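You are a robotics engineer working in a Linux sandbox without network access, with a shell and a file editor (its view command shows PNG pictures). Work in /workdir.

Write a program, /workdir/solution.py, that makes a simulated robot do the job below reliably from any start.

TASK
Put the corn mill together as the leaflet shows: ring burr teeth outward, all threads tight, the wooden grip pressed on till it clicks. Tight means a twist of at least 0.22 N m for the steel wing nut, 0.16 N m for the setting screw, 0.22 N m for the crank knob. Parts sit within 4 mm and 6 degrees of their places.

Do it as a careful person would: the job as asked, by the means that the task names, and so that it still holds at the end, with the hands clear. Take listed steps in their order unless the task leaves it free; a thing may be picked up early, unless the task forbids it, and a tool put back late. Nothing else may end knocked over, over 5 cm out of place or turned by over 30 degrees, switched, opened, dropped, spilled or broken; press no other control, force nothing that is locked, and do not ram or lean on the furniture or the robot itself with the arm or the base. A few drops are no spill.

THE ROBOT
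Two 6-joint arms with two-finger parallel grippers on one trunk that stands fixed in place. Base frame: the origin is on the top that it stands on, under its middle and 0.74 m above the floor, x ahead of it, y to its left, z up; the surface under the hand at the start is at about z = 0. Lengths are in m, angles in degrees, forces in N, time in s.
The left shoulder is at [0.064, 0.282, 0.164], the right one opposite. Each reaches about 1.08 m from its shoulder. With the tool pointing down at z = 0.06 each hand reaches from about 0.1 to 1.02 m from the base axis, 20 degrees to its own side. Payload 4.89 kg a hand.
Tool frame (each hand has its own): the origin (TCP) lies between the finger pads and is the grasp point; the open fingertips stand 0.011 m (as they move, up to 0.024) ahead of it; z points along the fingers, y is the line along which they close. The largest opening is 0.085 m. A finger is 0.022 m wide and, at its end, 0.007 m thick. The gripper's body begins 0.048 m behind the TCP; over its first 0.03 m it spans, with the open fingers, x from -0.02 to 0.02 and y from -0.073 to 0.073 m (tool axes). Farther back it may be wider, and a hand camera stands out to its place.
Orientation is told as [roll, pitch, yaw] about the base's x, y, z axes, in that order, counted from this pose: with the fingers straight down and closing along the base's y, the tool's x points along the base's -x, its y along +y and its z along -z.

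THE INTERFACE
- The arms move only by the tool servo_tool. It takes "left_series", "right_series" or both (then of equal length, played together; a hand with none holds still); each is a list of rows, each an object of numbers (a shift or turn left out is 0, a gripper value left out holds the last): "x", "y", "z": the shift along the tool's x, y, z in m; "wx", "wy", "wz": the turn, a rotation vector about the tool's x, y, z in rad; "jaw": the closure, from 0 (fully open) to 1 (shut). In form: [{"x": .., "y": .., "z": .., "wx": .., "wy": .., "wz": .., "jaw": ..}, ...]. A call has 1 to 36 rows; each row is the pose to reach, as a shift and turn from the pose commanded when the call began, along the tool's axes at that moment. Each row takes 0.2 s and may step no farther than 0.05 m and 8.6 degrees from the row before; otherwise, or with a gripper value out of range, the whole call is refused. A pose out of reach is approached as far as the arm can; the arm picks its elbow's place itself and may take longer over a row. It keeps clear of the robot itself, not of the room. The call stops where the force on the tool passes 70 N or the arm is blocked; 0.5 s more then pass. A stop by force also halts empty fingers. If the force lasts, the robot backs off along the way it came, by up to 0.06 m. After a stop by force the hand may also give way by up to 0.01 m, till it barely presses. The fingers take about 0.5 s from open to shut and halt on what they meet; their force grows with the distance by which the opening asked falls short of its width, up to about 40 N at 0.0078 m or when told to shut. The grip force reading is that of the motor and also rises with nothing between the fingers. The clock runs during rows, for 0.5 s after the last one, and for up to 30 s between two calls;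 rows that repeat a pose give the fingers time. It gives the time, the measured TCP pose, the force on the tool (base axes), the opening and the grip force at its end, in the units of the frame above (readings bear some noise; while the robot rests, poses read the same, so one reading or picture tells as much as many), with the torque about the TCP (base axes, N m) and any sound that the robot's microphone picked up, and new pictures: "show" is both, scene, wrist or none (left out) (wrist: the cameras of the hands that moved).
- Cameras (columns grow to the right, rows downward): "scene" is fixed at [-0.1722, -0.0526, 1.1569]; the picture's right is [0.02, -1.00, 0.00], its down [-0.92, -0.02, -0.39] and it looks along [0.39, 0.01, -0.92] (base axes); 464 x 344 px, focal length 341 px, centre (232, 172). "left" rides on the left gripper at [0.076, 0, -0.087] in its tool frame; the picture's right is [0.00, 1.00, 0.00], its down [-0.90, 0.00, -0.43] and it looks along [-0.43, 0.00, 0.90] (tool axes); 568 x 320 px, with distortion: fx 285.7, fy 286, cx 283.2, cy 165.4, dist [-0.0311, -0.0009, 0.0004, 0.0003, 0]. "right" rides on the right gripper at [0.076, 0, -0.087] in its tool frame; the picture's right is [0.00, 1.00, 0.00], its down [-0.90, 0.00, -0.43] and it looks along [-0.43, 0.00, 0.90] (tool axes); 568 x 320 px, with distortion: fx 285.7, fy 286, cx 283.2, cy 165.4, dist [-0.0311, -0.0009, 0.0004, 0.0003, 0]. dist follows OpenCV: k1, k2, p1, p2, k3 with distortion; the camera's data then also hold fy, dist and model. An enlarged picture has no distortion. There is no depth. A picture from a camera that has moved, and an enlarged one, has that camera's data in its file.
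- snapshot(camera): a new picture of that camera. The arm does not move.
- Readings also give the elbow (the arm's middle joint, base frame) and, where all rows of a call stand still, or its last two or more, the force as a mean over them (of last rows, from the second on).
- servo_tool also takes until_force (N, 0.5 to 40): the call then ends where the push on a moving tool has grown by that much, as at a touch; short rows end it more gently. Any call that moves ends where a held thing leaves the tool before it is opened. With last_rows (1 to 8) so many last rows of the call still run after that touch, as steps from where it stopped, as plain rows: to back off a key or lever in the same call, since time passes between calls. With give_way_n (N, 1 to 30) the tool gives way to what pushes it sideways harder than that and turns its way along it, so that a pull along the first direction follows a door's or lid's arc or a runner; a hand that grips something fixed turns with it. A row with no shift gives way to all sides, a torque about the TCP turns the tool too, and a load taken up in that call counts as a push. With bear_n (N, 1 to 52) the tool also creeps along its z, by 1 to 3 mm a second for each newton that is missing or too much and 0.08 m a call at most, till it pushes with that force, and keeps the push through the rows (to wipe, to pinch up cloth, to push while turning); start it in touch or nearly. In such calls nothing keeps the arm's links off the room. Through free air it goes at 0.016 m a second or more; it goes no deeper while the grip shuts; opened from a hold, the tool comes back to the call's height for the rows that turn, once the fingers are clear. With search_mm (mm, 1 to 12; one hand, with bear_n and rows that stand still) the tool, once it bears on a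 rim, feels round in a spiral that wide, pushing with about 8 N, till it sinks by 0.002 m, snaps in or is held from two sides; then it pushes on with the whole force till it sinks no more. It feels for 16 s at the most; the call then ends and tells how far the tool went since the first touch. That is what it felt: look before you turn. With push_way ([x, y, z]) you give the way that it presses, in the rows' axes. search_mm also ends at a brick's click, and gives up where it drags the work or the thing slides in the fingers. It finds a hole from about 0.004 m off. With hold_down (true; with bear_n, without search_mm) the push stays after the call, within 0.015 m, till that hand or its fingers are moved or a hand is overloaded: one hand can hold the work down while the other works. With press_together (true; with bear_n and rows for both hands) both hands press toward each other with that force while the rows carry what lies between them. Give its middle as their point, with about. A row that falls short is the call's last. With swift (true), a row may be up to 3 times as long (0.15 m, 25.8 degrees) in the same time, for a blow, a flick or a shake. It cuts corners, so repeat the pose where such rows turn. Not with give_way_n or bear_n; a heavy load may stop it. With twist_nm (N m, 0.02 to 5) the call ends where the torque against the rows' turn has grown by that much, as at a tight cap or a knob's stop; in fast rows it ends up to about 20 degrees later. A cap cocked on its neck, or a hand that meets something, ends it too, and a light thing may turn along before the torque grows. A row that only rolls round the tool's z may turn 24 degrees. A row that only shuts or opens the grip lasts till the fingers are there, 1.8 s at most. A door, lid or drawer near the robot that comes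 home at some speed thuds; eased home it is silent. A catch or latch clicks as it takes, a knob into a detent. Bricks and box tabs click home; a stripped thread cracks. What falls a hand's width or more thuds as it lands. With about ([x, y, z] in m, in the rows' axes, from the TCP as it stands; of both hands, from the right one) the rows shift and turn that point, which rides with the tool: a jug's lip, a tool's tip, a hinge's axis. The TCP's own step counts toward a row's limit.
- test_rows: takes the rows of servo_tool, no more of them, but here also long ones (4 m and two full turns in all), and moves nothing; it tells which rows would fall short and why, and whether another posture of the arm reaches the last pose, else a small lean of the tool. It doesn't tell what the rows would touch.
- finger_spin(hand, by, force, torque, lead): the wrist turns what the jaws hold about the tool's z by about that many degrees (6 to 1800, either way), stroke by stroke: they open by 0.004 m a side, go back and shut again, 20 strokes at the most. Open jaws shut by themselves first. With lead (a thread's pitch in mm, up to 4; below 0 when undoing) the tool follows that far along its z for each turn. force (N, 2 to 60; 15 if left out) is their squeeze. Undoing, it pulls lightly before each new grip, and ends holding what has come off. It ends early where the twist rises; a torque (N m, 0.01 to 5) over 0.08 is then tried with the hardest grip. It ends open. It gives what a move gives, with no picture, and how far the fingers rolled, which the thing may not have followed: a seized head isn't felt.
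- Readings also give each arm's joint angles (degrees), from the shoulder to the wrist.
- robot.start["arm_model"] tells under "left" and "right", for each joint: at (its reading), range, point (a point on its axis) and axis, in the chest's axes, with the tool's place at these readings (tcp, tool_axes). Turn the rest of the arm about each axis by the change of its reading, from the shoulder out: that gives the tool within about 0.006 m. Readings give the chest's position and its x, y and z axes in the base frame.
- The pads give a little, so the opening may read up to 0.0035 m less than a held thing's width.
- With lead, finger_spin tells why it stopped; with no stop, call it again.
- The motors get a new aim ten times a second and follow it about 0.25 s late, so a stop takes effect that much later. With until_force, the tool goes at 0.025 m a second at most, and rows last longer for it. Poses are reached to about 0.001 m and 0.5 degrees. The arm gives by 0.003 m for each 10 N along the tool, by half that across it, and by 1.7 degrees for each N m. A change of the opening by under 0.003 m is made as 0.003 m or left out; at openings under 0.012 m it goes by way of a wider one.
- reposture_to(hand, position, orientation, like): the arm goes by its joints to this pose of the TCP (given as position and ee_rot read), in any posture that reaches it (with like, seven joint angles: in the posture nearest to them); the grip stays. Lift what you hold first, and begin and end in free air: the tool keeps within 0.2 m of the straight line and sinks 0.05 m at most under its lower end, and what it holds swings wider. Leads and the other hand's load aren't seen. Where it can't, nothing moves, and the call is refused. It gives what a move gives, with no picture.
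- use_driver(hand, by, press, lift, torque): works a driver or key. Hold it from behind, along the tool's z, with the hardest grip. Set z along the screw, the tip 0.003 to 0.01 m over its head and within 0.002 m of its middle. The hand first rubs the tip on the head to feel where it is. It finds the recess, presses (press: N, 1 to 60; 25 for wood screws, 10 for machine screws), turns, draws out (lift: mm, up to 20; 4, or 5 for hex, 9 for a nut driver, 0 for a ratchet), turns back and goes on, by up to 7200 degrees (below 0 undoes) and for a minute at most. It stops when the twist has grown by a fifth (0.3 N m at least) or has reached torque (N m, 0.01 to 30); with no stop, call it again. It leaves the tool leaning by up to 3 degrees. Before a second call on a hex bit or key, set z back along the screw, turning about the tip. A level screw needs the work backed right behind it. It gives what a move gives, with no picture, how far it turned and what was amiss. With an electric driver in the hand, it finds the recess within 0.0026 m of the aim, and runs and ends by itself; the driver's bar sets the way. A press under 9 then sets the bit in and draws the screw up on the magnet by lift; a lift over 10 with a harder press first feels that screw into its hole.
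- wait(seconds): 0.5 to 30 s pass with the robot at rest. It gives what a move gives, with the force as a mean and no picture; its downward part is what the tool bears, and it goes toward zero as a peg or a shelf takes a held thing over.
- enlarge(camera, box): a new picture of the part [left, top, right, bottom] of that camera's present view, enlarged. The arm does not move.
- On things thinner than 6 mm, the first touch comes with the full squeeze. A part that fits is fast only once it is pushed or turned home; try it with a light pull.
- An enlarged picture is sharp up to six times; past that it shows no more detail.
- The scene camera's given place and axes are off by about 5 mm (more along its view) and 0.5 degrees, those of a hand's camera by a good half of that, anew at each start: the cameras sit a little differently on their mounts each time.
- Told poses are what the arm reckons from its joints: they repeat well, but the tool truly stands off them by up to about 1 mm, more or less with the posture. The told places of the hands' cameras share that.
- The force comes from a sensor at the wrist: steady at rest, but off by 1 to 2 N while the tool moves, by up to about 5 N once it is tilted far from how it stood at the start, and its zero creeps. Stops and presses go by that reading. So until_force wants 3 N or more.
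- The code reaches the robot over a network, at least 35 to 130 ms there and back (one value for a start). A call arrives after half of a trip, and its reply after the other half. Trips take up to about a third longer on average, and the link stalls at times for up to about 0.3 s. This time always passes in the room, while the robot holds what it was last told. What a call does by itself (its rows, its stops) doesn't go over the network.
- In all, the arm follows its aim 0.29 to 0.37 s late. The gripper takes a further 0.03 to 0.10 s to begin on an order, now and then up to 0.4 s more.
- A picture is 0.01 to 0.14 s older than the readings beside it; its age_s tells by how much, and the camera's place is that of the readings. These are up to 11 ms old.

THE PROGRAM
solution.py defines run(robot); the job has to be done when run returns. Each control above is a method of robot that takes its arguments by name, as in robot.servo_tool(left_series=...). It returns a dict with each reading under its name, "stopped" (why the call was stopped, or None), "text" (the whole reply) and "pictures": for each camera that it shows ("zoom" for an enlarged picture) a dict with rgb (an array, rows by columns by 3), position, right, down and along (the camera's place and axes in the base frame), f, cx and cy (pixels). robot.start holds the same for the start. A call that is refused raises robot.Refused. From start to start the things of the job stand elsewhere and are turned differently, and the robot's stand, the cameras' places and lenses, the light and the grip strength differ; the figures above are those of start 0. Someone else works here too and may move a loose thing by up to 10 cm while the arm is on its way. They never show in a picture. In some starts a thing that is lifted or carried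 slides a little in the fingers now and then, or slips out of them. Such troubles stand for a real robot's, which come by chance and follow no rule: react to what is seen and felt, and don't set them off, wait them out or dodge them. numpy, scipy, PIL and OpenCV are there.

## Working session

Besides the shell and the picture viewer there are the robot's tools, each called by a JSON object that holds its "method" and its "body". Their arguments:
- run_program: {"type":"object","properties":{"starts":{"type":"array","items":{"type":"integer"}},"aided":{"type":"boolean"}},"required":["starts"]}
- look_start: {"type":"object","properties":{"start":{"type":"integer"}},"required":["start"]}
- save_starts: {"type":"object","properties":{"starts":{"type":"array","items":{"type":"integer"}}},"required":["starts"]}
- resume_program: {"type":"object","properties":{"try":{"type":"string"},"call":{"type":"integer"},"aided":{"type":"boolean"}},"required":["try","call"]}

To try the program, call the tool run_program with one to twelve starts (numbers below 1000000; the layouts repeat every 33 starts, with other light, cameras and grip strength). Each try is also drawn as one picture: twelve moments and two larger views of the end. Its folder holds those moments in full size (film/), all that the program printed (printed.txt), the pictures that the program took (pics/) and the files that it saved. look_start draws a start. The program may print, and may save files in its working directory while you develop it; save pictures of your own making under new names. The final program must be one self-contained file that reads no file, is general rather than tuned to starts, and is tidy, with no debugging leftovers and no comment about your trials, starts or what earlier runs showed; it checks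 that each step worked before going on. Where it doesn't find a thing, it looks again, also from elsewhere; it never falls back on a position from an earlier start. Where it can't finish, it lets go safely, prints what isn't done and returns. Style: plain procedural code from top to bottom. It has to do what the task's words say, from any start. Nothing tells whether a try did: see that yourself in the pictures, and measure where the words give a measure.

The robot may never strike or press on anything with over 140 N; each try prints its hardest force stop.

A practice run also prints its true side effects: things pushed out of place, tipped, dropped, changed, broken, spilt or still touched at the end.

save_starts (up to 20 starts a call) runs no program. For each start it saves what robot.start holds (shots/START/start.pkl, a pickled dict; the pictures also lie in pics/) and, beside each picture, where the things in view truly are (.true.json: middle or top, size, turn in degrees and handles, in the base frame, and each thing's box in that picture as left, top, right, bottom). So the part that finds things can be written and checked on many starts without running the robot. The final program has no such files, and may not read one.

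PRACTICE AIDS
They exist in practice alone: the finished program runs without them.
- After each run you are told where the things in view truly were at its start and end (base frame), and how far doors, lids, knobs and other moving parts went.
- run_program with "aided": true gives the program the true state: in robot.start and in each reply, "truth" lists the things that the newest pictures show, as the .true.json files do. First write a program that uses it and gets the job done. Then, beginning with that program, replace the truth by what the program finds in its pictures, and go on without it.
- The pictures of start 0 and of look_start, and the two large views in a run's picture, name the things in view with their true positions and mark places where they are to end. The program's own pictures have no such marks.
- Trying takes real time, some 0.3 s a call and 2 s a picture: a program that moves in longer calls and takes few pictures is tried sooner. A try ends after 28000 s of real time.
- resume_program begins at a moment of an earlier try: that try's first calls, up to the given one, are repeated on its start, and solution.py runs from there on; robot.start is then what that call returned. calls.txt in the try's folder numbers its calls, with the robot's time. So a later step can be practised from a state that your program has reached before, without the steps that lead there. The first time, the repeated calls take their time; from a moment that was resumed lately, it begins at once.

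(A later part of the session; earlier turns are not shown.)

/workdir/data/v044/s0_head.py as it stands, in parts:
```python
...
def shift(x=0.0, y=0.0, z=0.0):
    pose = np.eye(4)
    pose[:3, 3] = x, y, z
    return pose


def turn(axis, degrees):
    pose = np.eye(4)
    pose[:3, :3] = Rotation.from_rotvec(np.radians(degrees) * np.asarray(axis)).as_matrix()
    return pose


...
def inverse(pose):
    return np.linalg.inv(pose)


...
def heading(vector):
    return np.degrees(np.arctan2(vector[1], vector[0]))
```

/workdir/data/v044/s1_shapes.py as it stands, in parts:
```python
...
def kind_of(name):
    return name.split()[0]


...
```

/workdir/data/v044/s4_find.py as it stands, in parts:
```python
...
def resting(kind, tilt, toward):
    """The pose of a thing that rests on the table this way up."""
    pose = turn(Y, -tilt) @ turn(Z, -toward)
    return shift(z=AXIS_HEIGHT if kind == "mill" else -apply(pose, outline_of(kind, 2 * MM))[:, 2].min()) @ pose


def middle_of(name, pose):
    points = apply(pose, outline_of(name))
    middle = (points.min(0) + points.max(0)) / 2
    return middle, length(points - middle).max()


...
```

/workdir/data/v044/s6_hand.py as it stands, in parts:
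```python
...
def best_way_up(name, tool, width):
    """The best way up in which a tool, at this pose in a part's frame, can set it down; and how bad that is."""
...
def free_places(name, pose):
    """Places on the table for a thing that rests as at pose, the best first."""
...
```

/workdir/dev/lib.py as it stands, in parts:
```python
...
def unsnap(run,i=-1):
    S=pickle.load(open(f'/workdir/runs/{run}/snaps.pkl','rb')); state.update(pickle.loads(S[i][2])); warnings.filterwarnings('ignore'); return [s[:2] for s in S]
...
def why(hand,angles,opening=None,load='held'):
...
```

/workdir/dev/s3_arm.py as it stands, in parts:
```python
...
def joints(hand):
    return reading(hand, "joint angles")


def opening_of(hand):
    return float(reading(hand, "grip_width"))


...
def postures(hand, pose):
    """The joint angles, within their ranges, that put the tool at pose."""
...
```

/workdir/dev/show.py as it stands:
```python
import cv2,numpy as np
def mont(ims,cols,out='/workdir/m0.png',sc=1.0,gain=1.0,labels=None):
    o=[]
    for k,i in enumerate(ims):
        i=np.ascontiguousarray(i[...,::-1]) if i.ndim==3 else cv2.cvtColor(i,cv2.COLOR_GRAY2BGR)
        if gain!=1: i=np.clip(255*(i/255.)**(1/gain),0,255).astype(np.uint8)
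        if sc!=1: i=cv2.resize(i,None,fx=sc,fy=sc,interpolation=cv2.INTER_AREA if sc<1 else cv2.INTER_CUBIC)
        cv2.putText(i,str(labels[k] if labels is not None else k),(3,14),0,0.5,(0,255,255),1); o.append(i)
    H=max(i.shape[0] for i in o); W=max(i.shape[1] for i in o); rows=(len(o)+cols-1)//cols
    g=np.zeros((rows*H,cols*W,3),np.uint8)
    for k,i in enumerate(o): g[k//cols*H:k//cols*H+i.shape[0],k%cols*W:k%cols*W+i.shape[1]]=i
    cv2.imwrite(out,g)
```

{"method": "run_program", "body": {"starts": [115,148,107,108,111,112,113,114,124,127,128,59], "aided": true}}

```text
start 115: the program ran to its end; ended at 1920 s after 853 calls; force stops 0; side effects: none; picture: runs/045_start115/film.png
truly, at the start (base frame, m): ring burr middle [0.144, 0.137, 0.005], turned 144.0 degrees; mill auger middle [0.495, -0.143, 0.02], turned 18.0 degrees; hub burr middle [0.136, -0.257, 0.015], turned -33.0 degrees; mill yoke middle [0.209, -0.105, 0.01], turned 135.0 degrees; corn mill crank middle [0.508, 0.166, 0.03], turned 75.0 degrees; corn hopper middle [0.456, 0.353, 0.045], turned -132.0 degrees; setting screw middle [0.453, 0.003, 0.009], turned -16.0 degrees; crank knob middle [0.324, 0.24, 0.01], turned -3.0 degrees; crank grip middle [0.209, 0.4, 0.015], turned 37.0 degrees; leaflet middle [0.669, -0.174, 0.133], turned -84.0 degrees
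truly, at the end (base frame, m): ring burr middle [0.336, 0.068, 0.134], turned -173.0 degrees; mill auger middle [0.328, 0.133, 0.134], turned 7.0 degrees; hub burr middle [0.338, 0.046, 0.134], turned 7.0 degrees; mill yoke middle [0.342, 0.014, 0.134], turned 116.0 degrees; corn mill crank middle [0.319, 0.226, 0.088], turned -172.0 degrees; corn hopper middle [0.328, 0.13, 0.214], turned -96.0 degrees; steel wing nut middle [0.281, -0.001, 0.135], turned 6.0 degrees; setting screw middle [0.343, 0.008, 0.134], turned 6.0 degrees; crank knob middle [0.316, 0.22, 0.137], turned -173.0 degrees; crank grip middle [0.318, 0.246, 0.039], turned 7.0 degrees

start 148: the program ran to its end; ended at 2387 s after 1010 calls; force stops 0; side effects: none; picture: runs/045_start148/film.png
truly, at the start (base frame, m): ring burr middle [0.144, 0.137, 0.005], turned 144.0 degrees; mill auger middle [0.495, -0.143, 0.02], turned 18.0 degrees; hub burr middle [0.136, -0.257, 0.015], turned -33.0 degrees; mill yoke middle [0.209, -0.105, 0.01], turned 135.0 degrees; corn mill crank middle [0.508, 0.166, 0.03], turned 75.0 degrees; corn hopper middle [0.456, 0.353, 0.045], turned -132.0 degrees; steel wing nut middle [0.219, 0.033, 0.009], turned -101.0 degrees; setting screw middle [0.453, 0.003, 0.009], turned -16.0 degrees; crank knob middle [0.324, 0.24, 0.01], turned -3.0 degrees; leaflet middle [0.669, -0.174, 0.133], turned -84.0 degrees
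truly, at the end (base frame, m): ring burr middle [0.335, 0.068, 0.134], turned -174.0 degrees; mill auger middle [0.328, 0.133, 0.134], turned 7.0 degrees; hub burr middle [0.338, 0.046, 0.134], turned 7.0 degrees; mill yoke middle [0.342, 0.014, 0.134], turned -13.0 degrees; corn mill crank middle [0.319, 0.226, 0.088], turned -171.0 degrees; corn hopper middle [0.328, 0.13, 0.214], turned -96.0 degrees; steel wing nut middle [0.281, -0.001, 0.135], turned -174.0 degrees; setting screw middle [0.343, 0.008, 0.134], turned 6.0 degrees; crank knob middle [0.316, 0.22, 0.137], turned -173.0 degrees; crank grip middle [0.318, 0.246, 0.039], turned 6.0 degrees

start 107: the program ran to its end; ended at 2637 s after 1212 calls; force stops 0; side effects: none; picture: runs/045_start107/film.png
truly, at the start (base frame, m): ring burr middle [0.223, -0.243, 0.005], turned -58.0 degrees; mill auger middle [0.496, -0.38, 0.02], turned 24.0 degrees; hub burr middle [0.063, -0.19, 0.015], turned 75.0 degrees; mill yoke middle [0.516, -0.103, 0.01], turned 105.0 degrees; corn mill crank middle [0.169, 0.174, 0.03], turned 59.0 degrees; corn hopper middle [0.319, 0.178, 0.045], turned 85.0 degrees; steel wing nut middle [0.148, -0.001, 0.009], turned 13.0 degrees; steel wing nut middle [0.386, -0.219, 0.009], turned 139.0 degrees; setting screw middle [0.318, -0.433, 0.009], turned 114.0 degrees; crank knob middle [0.347, 0.375, 0.01], turned 63.0 degrees; crank grip middle [0.224, -0.096, 0.015], turned -60.0 degrees; screw block middle [0.406, -0.508, 0.018], turned -83.0 degrees; leaflet middle [0.705, -0.345, 0.133], turned -91.0 degrees
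truly, at the end (base frame, m): ring burr middle [0.343, -0.137, 0.134], turned -173.0 degrees; mill auger middle [0.335, -0.073, 0.134], turned -173.0 degrees; hub burr middle [0.345, -0.159, 0.134], turned -173.0 degrees; mill yoke middle [0.349, -0.192, 0.134], turned 94.0 degrees; corn mill crank middle [0.325, 0.02, 0.087], turned -173.0 degrees; corn hopper middle [0.335, -0.076, 0.214], turned 40.0 degrees; steel wing nut middle [0.288, -0.206, 0.135], turned 7.0 degrees; steel wing nut middle [0.411, -0.192, 0.135], turned -173.0 degrees; setting screw middle [0.35, -0.198, 0.134], turned 7.0 degrees; crank knob middle [0.328, 0.015, 0.132], turned 7.0 degrees; crank grip middle [0.325, 0.04, 0.039], turned -173.0 degrees

start 108: the program ran to its end; ended at 2138 s after 999 calls; force stops 0; side effects: none; picture: runs/045_start108/film.png
truly, at the start (base frame, m): ring burr middle [0.222, -0.081, 0.005], turned 151.0 degrees; mill auger middle [0.482, -0.198, 0.02], turned 9.0 degrees; hub burr middle [0.244, -0.31, 0.015], turned 165.0 degrees; mill yoke middle [0.39, -0.25, 0.01], turned 35.0 degrees; corn mill crank middle [0.134, 0.202, 0.03], turned -4.0 degrees; corn hopper middle [0.422, 0.276, 0.045], turned 131.0 degrees; steel wing nut middle [0.433, 0.143, 0.009], turned 30.0 degrees; setting screw middle [0.383, -0.425, 0.008], turned 58.0 degrees; crank knob middle [0.484, 0.031, 0.01], turned -32.0 degrees; crank grip middle [0.29, 0.391, 0.015], turned 152.0 degrees; leaflet middle [0.669, -0.234, 0.133], turned -91.0 degrees
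truly, at the end (base frame, m): ring burr middle [0.341, -0.024, 0.134], turned 7.0 degrees; mill auger middle [0.334, 0.041, 0.134], turned -173.0 degrees; hub burr middle [0.343, -0.046, 0.134], turned -173.0 degrees; mill yoke middle [0.347, -0.078, 0.134], turned -136.0 degrees; corn mill crank middle [0.324, 0.134, 0.087], turned -173.0 degrees; corn hopper middle [0.334, 0.038, 0.214], turned 168.0 degrees; steel wing nut middle [0.286, -0.093, 0.135], turned -173.0 degrees; setting screw middle [0.348, -0.084, 0.134], turned -173.0 degrees; crank knob middle [0.321, 0.127, 0.136], turned -173.0 degrees; crank grip middle [0.324, 0.154, 0.039], turned 7.0 degrees

start 111: the program ran to its end; ended at 2170 s after 914 calls; force stops 0; side effects: none; picture: runs/045_start111/film.png
truly, at the start (base frame, m): ring burr middle [0.232, -0.218, 0.005], turned 88.0 degrees; mill auger middle [0.402, -0.268, 0.02], turned -3.0 degrees; hub burr middle [0.22, -0.369, 0.015], turned -62.0 degrees; mill yoke middle [0.381, -0.109, 0.01], turned 113.0 degrees; corn mill crank middle [0.333, 0.134, 0.03], turned -12.0 degrees; corn hopper middle [0.122, 0.159, 0.045], turned -163.0 degrees; steel wing nut middle [0.248, 0.042, 0.009], turned -109.0 degrees; setting screw middle [0.444, -0.414, 0.009], turned -37.0 degrees; crank knob middle [0.461, 0.278, 0.01], turned 76.0 degrees; crank grip middle [0.261, 0.362, 0.015], turned -95.0 degrees; leaflet middle [0.616, -0.201, 0.133], turned -85.0 degrees
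truly, at the end (base frame, m): ring burr middle [0.35, -0.066, 0.134], turned 178.0 degrees; mill auger middle [0.353, -0.001, 0.134], turned 179.0 degrees; hub burr middle [0.35, -0.088, 0.134], turned -2.0 degrees; mill yoke middle [0.349, -0.121, 0.134], turned 36.0 degrees; corn mill crank middle [0.356, 0.093, 0.088], turned -174.0 degrees; corn hopper middle [0.352, -0.004, 0.214], turned -74.0 degrees; steel wing nut middle [0.411, -0.13, 0.135], turned 178.0 degrees; setting screw middle [0.349, -0.126, 0.134], turned -2.0 degrees; crank knob middle [0.352, 0.087, 0.134], turned 178.0 degrees; crank grip middle [0.357, 0.113, 0.039], turned -2.0 degrees

start 112: the program ran to its end; ended at 1993 s after 921 calls; force stops 0; side effects: none; picture: runs/045_start112/film.png
truly, at the start (base frame, m): ring burr middle [0.16, -0.107, 0.005], turned 124.0 degrees; mill auger middle [0.44, -0.288, 0.02], turned -4.0 degrees; hub burr middle [0.216, -0.355, 0.015], turned 0.0 degrees; mill yoke middle [0.345, -0.205, 0.01], turned 27.0 degrees; corn mill crank middle [0.49, 0.086, 0.03], turned 67.0 degrees; corn hopper middle [0.21, 0.311, 0.045], turned 71.0 degrees; steel wing nut middle [0.135, 0.024, 0.009], turned -106.0 degrees; setting screw middle [0.08, -0.237, 0.009], turned 97.0 degrees; crank knob middle [0.128, 0.09, 0.01], turned 75.0 degrees; crank grip middle [0.206, 0.102, 0.015], turned 77.0 degrees; leaflet middle [0.608, -0.301, 0.133], turned -85.0 degrees; screw block middle [0.32, -0.407, 0.018], turned -91.0 degrees
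truly, at the end (base frame, m): ring burr middle [0.308, -0.031, 0.134], turned -1.0 degrees; mill auger middle [0.31, 0.034, 0.134], turned 179.0 degrees; hub burr middle [0.307, -0.053, 0.134], turned 179.0 degrees; mill yoke middle [0.308, -0.086, 0.134], turned 94.0 degrees; corn mill crank middle [0.312, 0.128, 0.087], turned 178.0 degrees; corn hopper middle [0.31, 0.031, 0.214], turned 99.0 degrees; steel wing nut middle [0.369, -0.095, 0.135], turned -1.0 degrees; setting screw middle [0.307, -0.092, 0.134], turned -1.0 degrees; crank knob middle [0.312, 0.122, 0.138], turned -1.0 degrees; crank grip middle [0.313, 0.147, 0.039], turned -1.0 degrees

start 113: the program ran to its end; ended at 195 s after 83 calls; force stops 0; side effects: none; picture: runs/045_start113/film.png
truly, at the start (base frame, m): ring burr middle [0.132, -0.111, 0.005], turned -143.0 degrees; mill auger middle [0.419, -0.159, 0.02], turned 19.0 degrees; hub burr middle [0.145, -0.254, 0.015], turned -4.0 degrees; mill yoke middle [0.305, -0.109, 0.01], turned -6.0 degrees; corn mill crank middle [0.137, 0.072, 0.03], turned 87.0 degrees; corn hopper middle [0.512, 0.288, 0.045], turned -141.0 degrees; steel wing nut middle [0.453, 0.17, 0.009], turned -112.0 degrees; setting screw middle [0.39, -0.319, 0.009], turned -62.0 degrees; crank knob middle [0.418, 0.005, 0.01], turned -20.0 degrees; crank grip middle [0.314, 0.497, 0.015], turned -16.0 degrees; leaflet middle [0.616, -0.134, 0.133], turned -93.0 degrees
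truly, at the end (base frame, m): ring burr middle [0.132, -0.111, 0.005], turned -143.0 degrees; mill auger middle [0.419, -0.159, 0.02], turned 19.0 degrees; hub burr middle [0.145, -0.254, 0.015], turned -4.0 degrees; mill yoke middle [0.305, -0.109, 0.01], turned -6.0 degrees; corn mill crank middle [0.137, 0.072, 0.03], turned 87.0 degrees; corn hopper middle [0.512, 0.288, 0.045], turned -141.0 degrees; steel wing nut middle [0.453, 0.17, 0.009], turned -112.0 degrees; steel wing nut middle [0.461, -0.401, 0.009], turned 46.0 degrees; setting screw middle [0.39, -0.319, 0.009], turned -62.0 degrees; crank knob middle [0.431, -0.01, 0.01], turned -20.0 degrees; crank grip middle [0.314, 0.497, 0.015], turned -16.0 degrees

start 114: the program ran to its end; ended at 2260 s after 984 calls; force stops 0; side effects: none; picture: runs/045_start114/film.png
truly, at the start (base frame, m): ring burr middle [0.11, 0.161, 0.005], turned -145.0 degrees; mill auger middle [0.422, -0.131, 0.02], turned 28.0 degrees; hub burr middle [0.113, -0.281, 0.015], turned -138.0 degrees; mill yoke middle [0.185, -0.102, 0.01], turned -53.0 degrees; corn mill crank middle [0.234, 0.298, 0.03], turned -25.0 degrees; corn hopper middle [0.409, 0.242, 0.045], turned -147.0 degrees; steel wing nut middle [0.524, 0.131, 0.009], turned 165.0 degrees; setting screw middle [0.429, -0.423, 0.009], turned 176.0 degrees; crank knob middle [0.236, 0.205, 0.01], turned 34.0 degrees; crank grip middle [0.383, 0.468, 0.015], turned -156.0 degrees; leaflet middle [0.678, -0.2, 0.133], turned -87.0 degrees; screw block middle [0.437, -0.363, 0.018], turned -56.0 degrees
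truly, at the end (base frame, m): ring burr middle [0.314, 0.027, 0.134], turned 5.0 degrees; mill auger middle [0.308, 0.092, 0.134], turned 5.0 degrees; hub burr middle [0.315, 0.005, 0.134], turned -175.0 degrees; mill yoke middle [0.319, -0.028, 0.134], turned 14.0 degrees; corn mill crank middle [0.301, 0.185, 0.088], turned -167.0 degrees; corn hopper middle [0.308, 0.089, 0.214], turned -112.0 degrees; steel wing nut middle [0.257, -0.041, 0.135], turned 5.0 degrees; setting screw middle [0.319, -0.034, 0.134], turned 5.0 degrees; crank knob middle [0.299, 0.179, 0.132], turned -175.0 degrees; crank grip middle [0.299, 0.205, 0.039], turned 5.0 degrees

start 124: the program ran to its end; ended at 1911 s after 818 calls; force stops 0; side effects: none; picture: runs/045_start124/film.png
truly, at the start (base frame, m): ring burr middle [0.537, -0.025, 0.005], turned 41.0 degrees; mill auger middle [0.465, -0.33, 0.02], turned 15.0 degrees; mill yoke middle [0.231, -0.266, 0.01], turned -87.0 degrees; corn mill crank middle [0.212, 0.316, 0.03], turned 4.0 degrees; corn hopper middle [0.478, 0.164, 0.045], turned 169.0 degrees; steel wing nut middle [0.217, -0.03, 0.009], turned 75.0 degrees; steel wing nut middle [0.116, -0.021, 0.009], turned 107.0 degrees; setting screw middle [0.321, -0.548, 0.009], turned 73.0 degrees; crank knob middle [0.184, 0.098, 0.01], turned -116.0 degrees; crank grip middle [0.541, 0.353, 0.015], turned 94.0 degrees; leaflet middle [0.651, -0.4, 0.133], turned -94.0 degrees; screw block middle [0.348, -0.467, 0.018], turned -94.0 degrees
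truly, at the end (base frame, m): ring burr middle [0.352, -0.091, 0.134], turned 176.0 degrees; mill auger middle [0.356, -0.026, 0.134], turned 176.0 degrees; hub burr middle [0.35, -0.113, 0.134], turned -4.0 degrees; mill yoke middle [0.349, -0.145, 0.134], turned 107.0 degrees; corn mill crank middle [0.363, 0.068, 0.087], turned 176.0 degrees; corn hopper middle [0.356, -0.029, 0.214], turned -165.0 degrees; steel wing nut middle [0.41, -0.157, 0.135], turned 176.0 degrees; setting screw middle [0.349, -0.151, 0.134], turned -4.0 degrees; crank knob middle [0.36, 0.062, 0.132], turned 176.0 degrees; crank grip middle [0.365, 0.087, 0.039], turned -4.0 degrees

start 127: the program ran to its end; ended at 2031 s after 934 calls; force stops 0; side effects: none; picture: runs/045_start127/film.png
truly, at the start (base frame, m): ring burr middle [0.108, -0.28, 0.005], turned -43.0 degrees; mill auger middle [0.493, -0.381, 0.02], turned 10.0 degrees; mill yoke middle [0.336, -0.323, 0.01], turned 34.0 degrees; corn mill crank middle [0.352, 0.038, 0.03], turned -68.0 degrees; corn hopper middle [0.494, -0.01, 0.045], turned 176.0 degrees; crank knob middle [0.502, -0.123, 0.01], turned -167.0 degrees; crank grip middle [0.414, 0.187, 0.015], turned 103.0 degrees; leaflet middle [0.665, -0.435, 0.133], turned -82.0 degrees; screw block middle [0.376, -0.549, 0.018], turned -86.0 degrees
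truly, at the end (base frame, m): ring burr middle [0.332, -0.176, 0.134], turned 4.0 degrees; mill auger middle [0.328, -0.111, 0.134], turned -176.0 degrees; hub burr middle [0.333, -0.198, 0.134], turned 4.0 degrees; mill yoke middle [0.336, -0.231, 0.134], turned -67.0 degrees; corn mill crank middle [0.323, -0.018, 0.087], turned -176.0 degrees; corn hopper middle [0.328, -0.115, 0.214], turned -151.0 degrees; setting screw middle [0.336, -0.237, 0.134], turned 4.0 degrees; crank knob middle [0.325, -0.023, 0.136], turned 4.0 degrees; crank grip middle [0.323, 0.002, 0.039], turned 4.0 degrees

start 128: the program ran to its end; ended at 1949 s after 902 calls; force stops 0; side effects: none; picture: runs/045_start128/film.png
truly, at the start (base frame, m): ring burr middle [0.311, -0.155, 0.005], turned -18.0 degrees; mill auger middle [0.425, -0.303, 0.02], turned -5.0 degrees; hub burr middle [0.114, -0.103, 0.015], turned -41.0 degrees; mill yoke middle [0.332, -0.322, 0.01], turned -24.0 degrees; corn mill crank middle [0.189, 0.37, 0.03], turned 175.0 degrees; corn hopper middle [0.342, 0.119, 0.045], turned 91.0 degrees; steel wing nut middle [0.469, -0.035, 0.009], turned -155.0 degrees; crank knob middle [0.483, -0.112, 0.01], turned -101.0 degrees; crank grip middle [0.251, 0.276, 0.015], turned -103.0 degrees; leaflet middle [0.64, -0.32, 0.133], turned -93.0 degrees
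truly, at the end (base frame, m): ring burr middle [0.306, -0.085, 0.134], turned 2.0 degrees; mill auger middle [0.304, -0.02, 0.134], turned -178.0 degrees; hub burr middle [0.306, -0.107, 0.134], turned -178.0 degrees; mill yoke middle [0.309, -0.14, 0.134], turned 11.0 degrees; corn mill crank middle [0.303, 0.074, 0.087], turned -178.0 degrees; corn hopper middle [0.305, -0.023, 0.214], turned 151.0 degrees; steel wing nut middle [0.246, -0.149, 0.135], turned 2.0 degrees; steel wing nut middle [0.37, -0.146, 0.135], turned -178.0 degrees; setting screw middle [0.309, -0.146, 0.134], turned 2.0 degrees; crank knob middle [0.305, 0.068, 0.133], turned 2.0 degrees; crank grip middle [0.305, 0.094, 0.039], turned -179.0 degrees

start 59: the program ran to its end; ended at 1920 s after 853 calls; force stops 0; side effects: none; picture: runs/045_start59/film.png
truly, at the start (base frame, m): ring burr middle [0.276, -0.102, 0.005], turned 65.0 degrees; mill auger middle [0.448, -0.148, 0.02], turned 9.0 degrees; hub burr middle [0.228, -0.335, 0.015], turned 38.0 degrees; mill yoke middle [0.377, -0.17, 0.01], turned -2.0 degrees; corn mill crank middle [0.334, 0.463, 0.03], turned -20.0 degrees; corn hopper middle [0.331, 0.286, 0.045], turned -133.0 degrees; steel wing nut middle [0.489, 0.053, 0.009], turned -16.0 degrees; setting screw middle [0.27, -0.224, 0.009], turned 73.0 degrees; crank knob middle [0.188, 0.1, 0.01], turned 69.0 degrees; crank grip middle [0.505, 0.236, 0.015], turned -75.0 degrees; leaflet middle [0.699, -0.111, 0.133], turned -87.0 degrees; screw block middle [0.377, -0.315, 0.018], turned -92.0 degrees
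truly, at the end (base frame, m): ring burr middle [0.37, 0.061, 0.134], turned 178.0 degrees; mill auger middle [0.373, 0.126, 0.134], turned 178.0 degrees; hub burr middle [0.369, 0.039, 0.134], turned 178.0 degrees; mill yoke middle [0.369, 0.006, 0.134], turned 89.0 degrees; corn hopper middle [0.372, 0.122, 0.214], turned -32.0 degrees; steel wing nut middle [0.43, -0.004, 0.135], turned -2.0 degrees; steel wing nut middle [0.306, 0.001, 0.135], turned -2.0 degrees; setting screw middle [0.369, 0.0, 0.134], turned -2.0 degrees; crank knob middle [0.373, 0.213, 0.135], turned 178.0 degrees; crank grip middle [0.381, 0.239, 0.039], turned -2.0 degrees
```

```bash
cd /workdir; for d in runs/045_start*; do echo "== $d $(grep -c DONE $d/log.txt)"; grep -E "TROUBLE|CRASH|force [3-9][0-9]|passed its|push out|blocked|crack|leant|meet the" $d/log.txt | grep -v "until_force': 25\|until_force': 40" | sed 's/ wall.*//' | cut -c1-150 | head -14; done; cut -c1-200 runs/045_start113/log.txt | tail -40
```

```text
== runs/045_start107 11
[64 148s] TROUBLE the nut 1 has slipped out of the fingers
[408 844s] TROUBLE the nut 2 has slipped out of the fingers
[502 1036s] TROUBLE the nut 2 has slipped out of the fingers
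[581 1210s] TROUBLE the nut 2 has slipped out of the fingers
[643 1364s] TROUBLE the right arm has no room where it has to go
[1170 2539s] TROUBLE the hopper has slipped out of the fingers
== runs/045_start108 11
[81 174s] TROUBLE the ring has slipped out of the fingers
[516 1084s] TROUBLE the screw has slipped out of the fingers
== runs/045_start111 11
[162 393s] push out yoke right [-0.034 -0.009  0.   ] [-0.    0.64 -0.77]
== runs/045_start112 11
[189 414s] TROUBLE the hub has slipped out of the fingers
[292 626s] TROUBLE the nut 1 has slipped out of the fingers
[612 1332s] TROUBLE the crank has slipped out of the fingers
== runs/045_start113 0
[78 175s] TROUBLE there is no room for the knob
[78 175s] TROUBLE there is no room for the knob
[78 175s] TROUBLE there is no room for the knob
[78 175s] TROUBLE there is no room for the knob
[78 175s] TROUBLE there is no room for the knob
[78 175s] TROUBLE there is no room for the knob
[78 175s] TROUBLE there is no room for the knob
[78 175s] TROUBLE there is no room for the knob
[78 175s] TROUBLE there is no room for the knob
[78 175s] TROUBLE there is no room for the knob
[78 175s] TROUBLE the ring could not be fitted
== runs/045_start114 11
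[684 1520s] TROUBLE the arm has no room with the knob as it is held
[718 1616s] TROUBLE the arm has no room with the knob as it is held
== runs/045_start115 11
== runs/045_start124 11
[173 389s] TROUBLE the yoke has slipped out of the fingers
[579 1361s] TROUBLE the knob has slipped out of the fingers
== runs/045_start127 11
== runs/045_start128 11
[414 917s]   call 414 servo_tool {} ['force 35 [[-0.2, -0.2, 0.1], [-11.2, -33.2, 1.3]] [[0.3137, -0.0663, 0.2278], [0.2516, -0.1736, 0.1348]] [0.0851
[414 918s] TROUBLE the fingers are jammed on the thread
[436 963s]   call 436 servo_tool {} ['force 31 [[-0.1, 0.2, 0.0], [6.4, -4.6, -29.7]] [[0.3026, -0.1224, 0.2624], [0.2561, -0.1617, 0.1283]] [0.0851, 
== runs/045_start148 11
[209 473s] TROUBLE the yoke has slipped out of the fingers
[545 1238s] TROUBLE the screw has slipped out of the fingers
== runs/045_start59 11
[175 392s] TROUBLE it found no way there; nothing moved
[481 1049s] TROUBLE the screw has slipped out of the fingers
[14 26s] note mill 0.52 [0.337  0.0694 0.1381] 0.0
[24 49s] calibrated right 4 0.81 [0.3367 0.0675 0.1342] (-3.53 1.57 6.32 | 0.37 0.21 0.48)
[35 75s] calibrated left 4 0.86 [0.3371 0.0674 0.1345] (0.15 2.05 0.03 | 0.19 0.01 0.20)
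[35 75s] note leaflet 0.8 [ 0.6152 -0.1342  0.0004] 1.0
[35 75s] note hopper 0.66 [ 0.5122  0.2879 -0.0004] 1.0
[35 75s] note yoke 0.81 [ 0.3027 -0.1087  0.    ] 1.0
[35 75s] note crank 0.67 [0.1386 0.1186 0.0001] 1.0
[35 75s] note block 0.71 [ 0.3078 -0.3115  0.0002] 1.0
[35 75s] note grip 0.81 [0.2787 0.5045 0.0145] -0.0
[35 75s] note hub 0.86 [ 0.1426 -0.2539 -0.    ] 1.0
[35 75s] note ring 0.77 [ 0.1306 -0.1097  0.0001] 1.0
[35 75s] note auger 0.53 [ 0.4085 -0.1319  0.02  ] -0.01
[35 75s] note screw 0.49 [ 0.3843 -0.3191  0.0085] 0.0
[35 75s] note knob 0.7 [ 0.4132  0.006  -0.0001] 1.0
[35 75s] note nut 1 0.43 [ 0.4523  0.1705 -0.0001] 1.0
[35 75s] note nut 2 0.36 [ 0.2304 -0.0061 -0.    ] 1.0
[35 75s] found lea 1 hop 0 yok 2 cra 1 blo 4 gri 1 hub 2 ring MISSING aug 2 scr 3 kno 5 nut 1 nut 2 wall 128 cpu 18 MB 323 robot 75
[38 95s] candidate ring 0.81 [ 0.1304 -0.1101  0.0048]
[47 110s] made out ring 0.73 [ 0.1326 -0.1111 -0.0002] up 0 160 alt None
[47 110s] teeth [[31.3, 8.7, 5.1], [0.0, 0.0, 0.0]]
[47 110s]    truth ring [0.132, -0.111, 0.005] -143.0 0
[47 110s] aside nut 2 right up [-0.  0.  1.] to [0. 0. 1.] 273
[50 116s] close nut 2 (-2.02 0.48 -0.04 | 0.21 -0.04 0.46) 0.54 [ 46.2  -1.8   0.  140.9 153.2  84.6 -21. ]
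[57 128s] closed nut 2 right 0.0329 0.034 (0.03 0.52 -0.02 | -0.05 -0.23 0.02) [ 1.3 -0.6  0.3] tool [ 0.1   0.24 -0.97]
[62 144s] set down nut 2 [ 0.4599 -0.4002  0.0001] 0.0 [ 0.8 -1.   0.1]
[64 149s] aside knob right up [-0.  0.  1.] to [0. 0. 1.] 391
[69 158s] close knob (1.20 -0.70 0.01 | -0.03 0.07 -1.06) 0.6 [  19.5   18.7    0.   112.7  119.8   62.  -113.3]
[76 170s] closed knob right 0.0326 0.0325 (-0.07 -0.10 0.04 | -0.07 0.17 -0.11) [ 0.4 -1.5  0.7] tool [-0.32  0.39 -0.87]
[78 175s] TROUBLE there is no room for the knob wall 206 cpu 24 MB 323 robot 175
[78 175s] TROUBLE there is no room for the knob wall 206 cpu 25 MB 323 robot 175
[78 175s] TROUBLE there is no room for the knob wall 206 cpu 25 MB 323 robot 175
[78 175s] TROUBLE there is no room for the knob wall 207 cpu 25 MB 323 robot 175
[78 175s] TROUBLE there is no room for the knob wall 208 cpu 25 MB 323 robot 175
[78 175s] TROUBLE there is no room for the knob wall 208 cpu 26 MB 323 robot 175
[78 175s] TROUBLE there is no room for the knob wall 209 cpu 26 MB 323 robot 175
[78 175s] TROUBLE there is no room for the knob wall 209 cpu 26 MB 323 robot 175
[78 175s] TROUBLE there is no room for the knob wall 209 cpu 26 MB 323 robot 175
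[78 175s] TROUBLE there is no room for the knob wall 210 cpu 27 MB 323 robot 175
[78 175s] TROUBLE the ring could not be fitted wall 210 cpu 27 MB 323 robot 175
[79 182s] set down knob [ 0.4269 -0.0081 -0.0002] -0.0003 [ 1.4 -0.2  0.5]
```

```bash
cd /workdir/dev; cat > t5.py <<'E'
from lib import *
import lib,collections
lib.snap=lambda *a:0
print=__import__('builtins').print
for i in (0,1):
  print(unsnap('045_start113',i)[i]); hand='right'
  name,in_hand=state['held'][hand]; print(joints('left'),joints('right'))
  up=best_way_up(name, inverse(in_hand), opening_of(hand))[0]; print(up)
  rest = resting(kind_of(name), np.degrees(np.arccos(np.clip(up[2], -1, 1))), heading(up))
  rest = shift(*-middle_of(name, rest)[0][:2]) @ rest
  P=free_places(name,rest); print(P[:,:2].round(2).tolist())
  for place in P[[0,12,24]]:
    for yaw in (0,90,180,270):
        goal = shift(*place) @ turn(Z, yaw) @ rest @ inverse(in_hand)
        print(place[:2],yaw,[(a[5].round(),why(hand,a)) for a in postures(hand,shift(z=.03)@goal)])
E
python t5.py | cut -c1-330; sed -n '/def clear_for/,/^def /p' s5_look.py
```

```text
('there is no room for the knob', 78)
[-44.9 -20.    0.   84.9  64.9  90.    0.4] [  20.7   19.4    0.   113.4  122.2   62.  -111.1]
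[0. 0. 1.]
[[0.6, 0.18], [0.58, 0.16], [0.6, 0.16], [0.56, 0.16], [0.46, 0.44], [0.48, 0.44], [0.5, 0.44], [0.44, 0.44], [0.44, 0.46], [0.54, 0.16], [0.46, 0.46], [0.52, 0.44], [0.48, 0.46], [0.56, 0.42], [0.54, 0.44], [0.5, 0.46], [0.6, 0.4], [0.44, 0.48], [0.58, 0.42], [0.46, 0.48], [0.52, 0.46], [0.56, 0.44], [0.48, 0.48], [0.54, 0.46],
[0.6  0.18] 0 [(np.float64(95.0), 'mill 5 hopper 21 leaflet 23')]
[0.6  0.18] 90 [(np.float64(60.0), 'leaflet -39 floor 30 mill 60')]
[0.6  0.18] 180 []
[0.6  0.18] 270 [(np.float64(119.0), 'hopper -2 floor 30 leaflet 56')]
[0.48 0.46] 0 [(np.float64(105.0), 'other 11 mill 24 floor 30')]
[0.48 0.46] 90 [(np.float64(62.0), 'hopper -18 floor 30 leaflet 60')]
[0.48 0.46] 180 []
[0.48 0.46] 270 []
[0.6  0.42] 0 [(np.float64(101.0), 'hopper -11 floor 30 mill 57')]
[0.6  0.42] 90 []
[0.6  0.42] 180 []
[0.6  0.42] 270 []
('there is no room for the knob', 78)
[-44.9 -20.    0.   84.9  64.9  90.    0.4] [  20.7   19.4    0.   113.4  122.2   62.  -111.1]
[0. 0. 1.]
[[0.6, 0.18], [0.58, 0.16], [0.6, 0.16], [0.56, 0.16], [0.46, 0.44], [0.48, 0.44], [0.5, 0.44], [0.44, 0.44], [0.44, 0.46], [0.54, 0.16], [0.46, 0.46], [0.52, 0.44], [0.48, 0.46], [0.56, 0.42], [0.54, 0.44], [0.5, 0.46], [0.6, 0.4], [0.44, 0.48], [0.58, 0.42], [0.46, 0.48], [0.52, 0.46], [0.56, 0.44], [0.48, 0.48], [0.54, 0.46],
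[0.6  0.18] 0 [(np.float64(95.0), 'mill 5 hopper 21 leaflet 23')]
[0.6  0.18] 90 [(np.float64(60.0), 'leaflet -39 floor 30 mill 60')]
[0.6  0.18] 180 []
[0.6  0.18] 270 [(np.float64(119.0), 'hopper -2 floor 30 leaflet 56')]
[0.48 0.46] 0 [(np.float64(105.0), 'other 11 mill 24 floor 30')]
[0.48 0.46] 90 [(np.float64(62.0), 'hopper -18 floor 30 leaflet 60')]
[0.48 0.46] 180 []
[0.48 0.46] 270 []
[0.6  0.42] 0 [(np.float64(101.0), 'hopper -11 floor 30 mill 57')]
[0.6  0.42] 90 []
[0.6  0.42] 180 []
[0.6  0.42] 270 []
def clear_for(hand):
    """Gets the other arm out of the way, and the hand's fingers out of its camera's sight."""
    park(other(hand))
    if opening_of(hand) < 0.08:
        set_jaws(hand, WIDE_OPEN)


def take_stock(view, views):
```

```bash
cd /workdir; grep -n -B12 -A3 "no room with the knob" runs/045_start114/log.txt | grep -v anchor | cut -c1-200 | head -40; echo; grep -B14 -A22 "jammed" runs/045_start128/log.txt | grep -v anchor | cut -c1-220; echo; grep -B8 -A6 "no room where" runs/045_start107/log.txt | grep -v anchor | cut -c1-200
```

```text
332-[664 1461s] see crank (-1.11 0.14 -123.39 | 174.47 43.23 0.13) 0.75
333-[664 1461s]    truth crank [ -41.2  -21.4 -155.1] -175.0 90
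334-[664 1461s] sits crank (-0.13 1.06 -2.10 | -0.19 0.23 -89.87) 0.3
335-[664 1461s] DONE crank wall 1584 cpu 102 MB 323 robot 1461
336-[670 1487s] close knob (0.42 0.62 -0.08 | -0.19 -0.01 -0.48) 0.72 [ 18.2  18.2   0.  106.5 113.3  86.   17.5]
337-[677 1500s] closed knob left 0.0325 0.0325 (0.34 0.12 0.26 | -0.13 -0.13 0.20) [-1.1  2.5 -1.9] tool [-0.2   0.   -0.98]
340-[684 1520s]    truth knob [  -2.    -2.2 -198.8] 4.0 90
341-[684 1520s] load knob (0.07 0.51 -1.17 | 0.75 0.38 0.37) 0.72 at (-0.23 0.71 -187.38 | 64.97 -167.64 1.49)
342:[684 1520s] TROUBLE the arm has no room with the knob as it is held wall 1640 cpu 110 MB 323 robot 1520
343-[689 1544s] set down knob [ 0.4629  0.1389 -0.0017] -0.0017 [-0.8  2.4  0.8]
344-[695 1556s] candidate knob 0.7 [0.4641 0.1363 0.0101]
345-[702 1572s] made out knob 0.51 [ 0.4635  0.1392 -0.0004] up 0 160 alt (0.27, 173)
346-[702 1572s]    truth knob [0.461, 0.142, 0.01] 140.0 0
347-[704 1583s] close knob (0.66 -0.25 -0.12 | 0.07 0.20 -0.15) 0.72 [  20.7    5.9    0.   129.6  146.8   92.  -169.7]
348-[711 1595s] closed knob left 0.0325 0.0325 (-0.47 -0.19 -0.45 | -0.02 -0.05 0.13) [-0.4  2.5  1.5] tool [ 0.19 -0.04 -0.98]
351-[718 1616s]    truth knob [   4.    -0.3 -200. ] 4.0 90
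352-[718 1616s] load knob (0.67 -0.71 -1.04 | -0.29 -0.56 0.62) 0.7 at (-0.60 0.52 -188.38 | 112.47 139.46 -0.70)
353:[718 1616s] TROUBLE the arm has no room with the knob as it is held wall 1746 cpu 131 MB 323 robot 1616
354-[723 1637s] set down knob [ 0.4625  0.138  -0.0016] -0.0016 [-0.2  2.   0.3]
355-[728 1647s] candidate knob 0.71 [0.4635 0.1337 0.0101]
356-[735 1663s] made out knob 0.52 [ 0.4624  0.1368 -0.0005] up 1 177 alt (0.27, 179)

[393 881s] uneven 2.1 [ 2.3 -0.3  0.3]
[394 885s] stroke 0.0064 [ -0.8 -19.3 -16.6] [ 0.   -0.18 -0.42]
[396 891s] uneven 1.6 [ 2.4 -4.2  1.4]
[397 895s] stroke 0.0064 [ -1.9 -19.6 -17.9] [ 0.08 -0.15 -0.32]
[399 901s] uneven 1.7 [ 3.1 -4.1  0.1]
[400 901s]   call 400 servo_tool {'twist_nm': 0.33} ['stopped in row 4 (right hand): the held thing left the tool; the commanded pose is now the measured one']
[404 907s]     twists [ 0.01 -0.   -0.01] [ -3.9 -14.  -10.4]
[404 907s] twist 13 0.06 0.0112
[405 907s]   call 405 servo_tool {} ['stopped in row 1 (right hand): the held thing left the tool; the commanded pose is now the measured one']
[408 911s]     twists [-0.09 -0.1  -0.09] [-2.4 -2.4 -1. ]
[408 911s] twist 16 -0.04 0.0112
[412 915s]     twists [ 0.01 -0.   -0.  ] [ -4.7 -12.7 -10.6]
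[412 915s] twist 19 0.06 0.0112
[414 917s]   call 414 servo_tool {} ['force 35 [[-0.2, -0.2, 0.1], [-11.2, -33.2, 1.3]] [[0.3137, -0.0663, 0.2278], [0.2516, -0.1736, 0.1348]] [0.0851, 0.0072]']
[414 918s] TROUBLE the fingers are jammed on the thread wall 981 cpu 78 MB 322 robot 918
[423 937s] see nut 2 (-0.30 62.07 57.67 | 3.05 -2.91 -56.45) 0.68
[423 937s]    truth nut [ 0.4 61.8 68.2] 2.0 90
[423 937s]    truth nut [ -0.3 -62.3  68.3] -178.0 90
[425 937s] see nut 2 (0.45 62.04 58.59 | 3.50 -3.94 -55.93) 0.67
[425 937s]    truth nut [ 0.4 61.8 68.2] 2.0 90
[425 937s]    truth nut [ -0.3 -62.3  68.3] -178.0 90
[425 937s] turning nut 2 15 68
[435 963s]     twists [-0.08 -0.08 -0.1 ] [ 0.5 -3.2 -3.3]
[436 963s]   call 436 servo_tool {} ['force 31 [[-0.1, 0.2, 0.0], [6.4, -4.6, -29.7]] [[0.3026, -0.1224, 0.2624], [0.2561, -0.1617, 0.1283]] [0.0851, 0.0323]']
[436 964s] uneven 10.0 [  5.9  -1.4 -26.4]
[441 970s]     twists [-0.18 -0.2  -0.15] [3.1 3.3 3.5]
[441 970s] twist 96 -0.09 0.0136
[445 974s]     twists [-0.   -0.07  0.  ] [1.3 1.5 5.3]
[445 974s] twist 99 0.06 0.0131
[449 978s]     twists [0.2  0.18 0.13] [ 0.2 -0.1  4.7]
[449 978s] twist 102 0.26 0.0131
[453 982s]     twists [0.49 0.43 0.32] [1.5 0.4 4.3]
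[453 982s] twist 105 0.5 0.0136

[612 1293s] close nut 2 (0.41 3.20 -2.21 | -0.01 0.19 0.14) 0.59 [ 34.8  34.7   0.   84.  118.8  90.9  -1.3]
[619 1309s] closed nut 2 right 0.0266 0.034 (-0.24 0.29 -2.76 | 0.14 -0.19 0.10) [-0.9  0.   5.3] tool [ 0.01 -0.01 -1.  ]
[624 1323s] candidate nut 2 0.49 [0.5488 0.0771 0.0086]
[630 1335s] made out nut 2 0.47 [0.5415 0.0709 0.0104] up 119 90 alt None
[630 1335s]    truth nut 2 [0.548, 0.076, 0.006] 127.0 119
[630 1335s]    truth nut 2 [0.411, -0.192, 0.135] -173.0 90
[634 1348s] close nut 2 (0.42 2.55 -1.79 | -0.02 -0.55 0.06) 0.59 [ 34.5  34.7   0.   83.9 118.4  90.2  -2.6]
[641 1360s] closed nut 2 right 0.0335 0.034 (-0.53 0.01 0.24 | 0.02 -0.28 0.15) [0.3 0.1 0. ] tool [ 0. -0. -1.]
[643 1364s] TROUBLE the right arm has no room where it has to go wall 1316 cpu 126 MB 322 robot 1364
[646 1376s] set down nut 2 [ 0.3799 -0.2843  0.0136] 0.0037 [0.  0.6 1.3]
[651 1387s] candidate nut 2 0.47 [ 0.3794 -0.2795  0.0086]
[658 1398s] made out nut 2 0.46 [ 0.3807 -0.2835  0.0095] up 119 90 alt None
[658 1398s]    truth nut 2 [0.38, -0.275, 0.006] -180.0 119
[658 1398s]    truth nut 2 [0.411, -0.192, 0.135] -173.0 90
[660 1405s] close nut 2 (0.94 3.61 -2.29 | 0.02 0.04 0.11) 0.61 [  2.4  -9.3   0.  140.4 131.1  90.  -87.6]
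```

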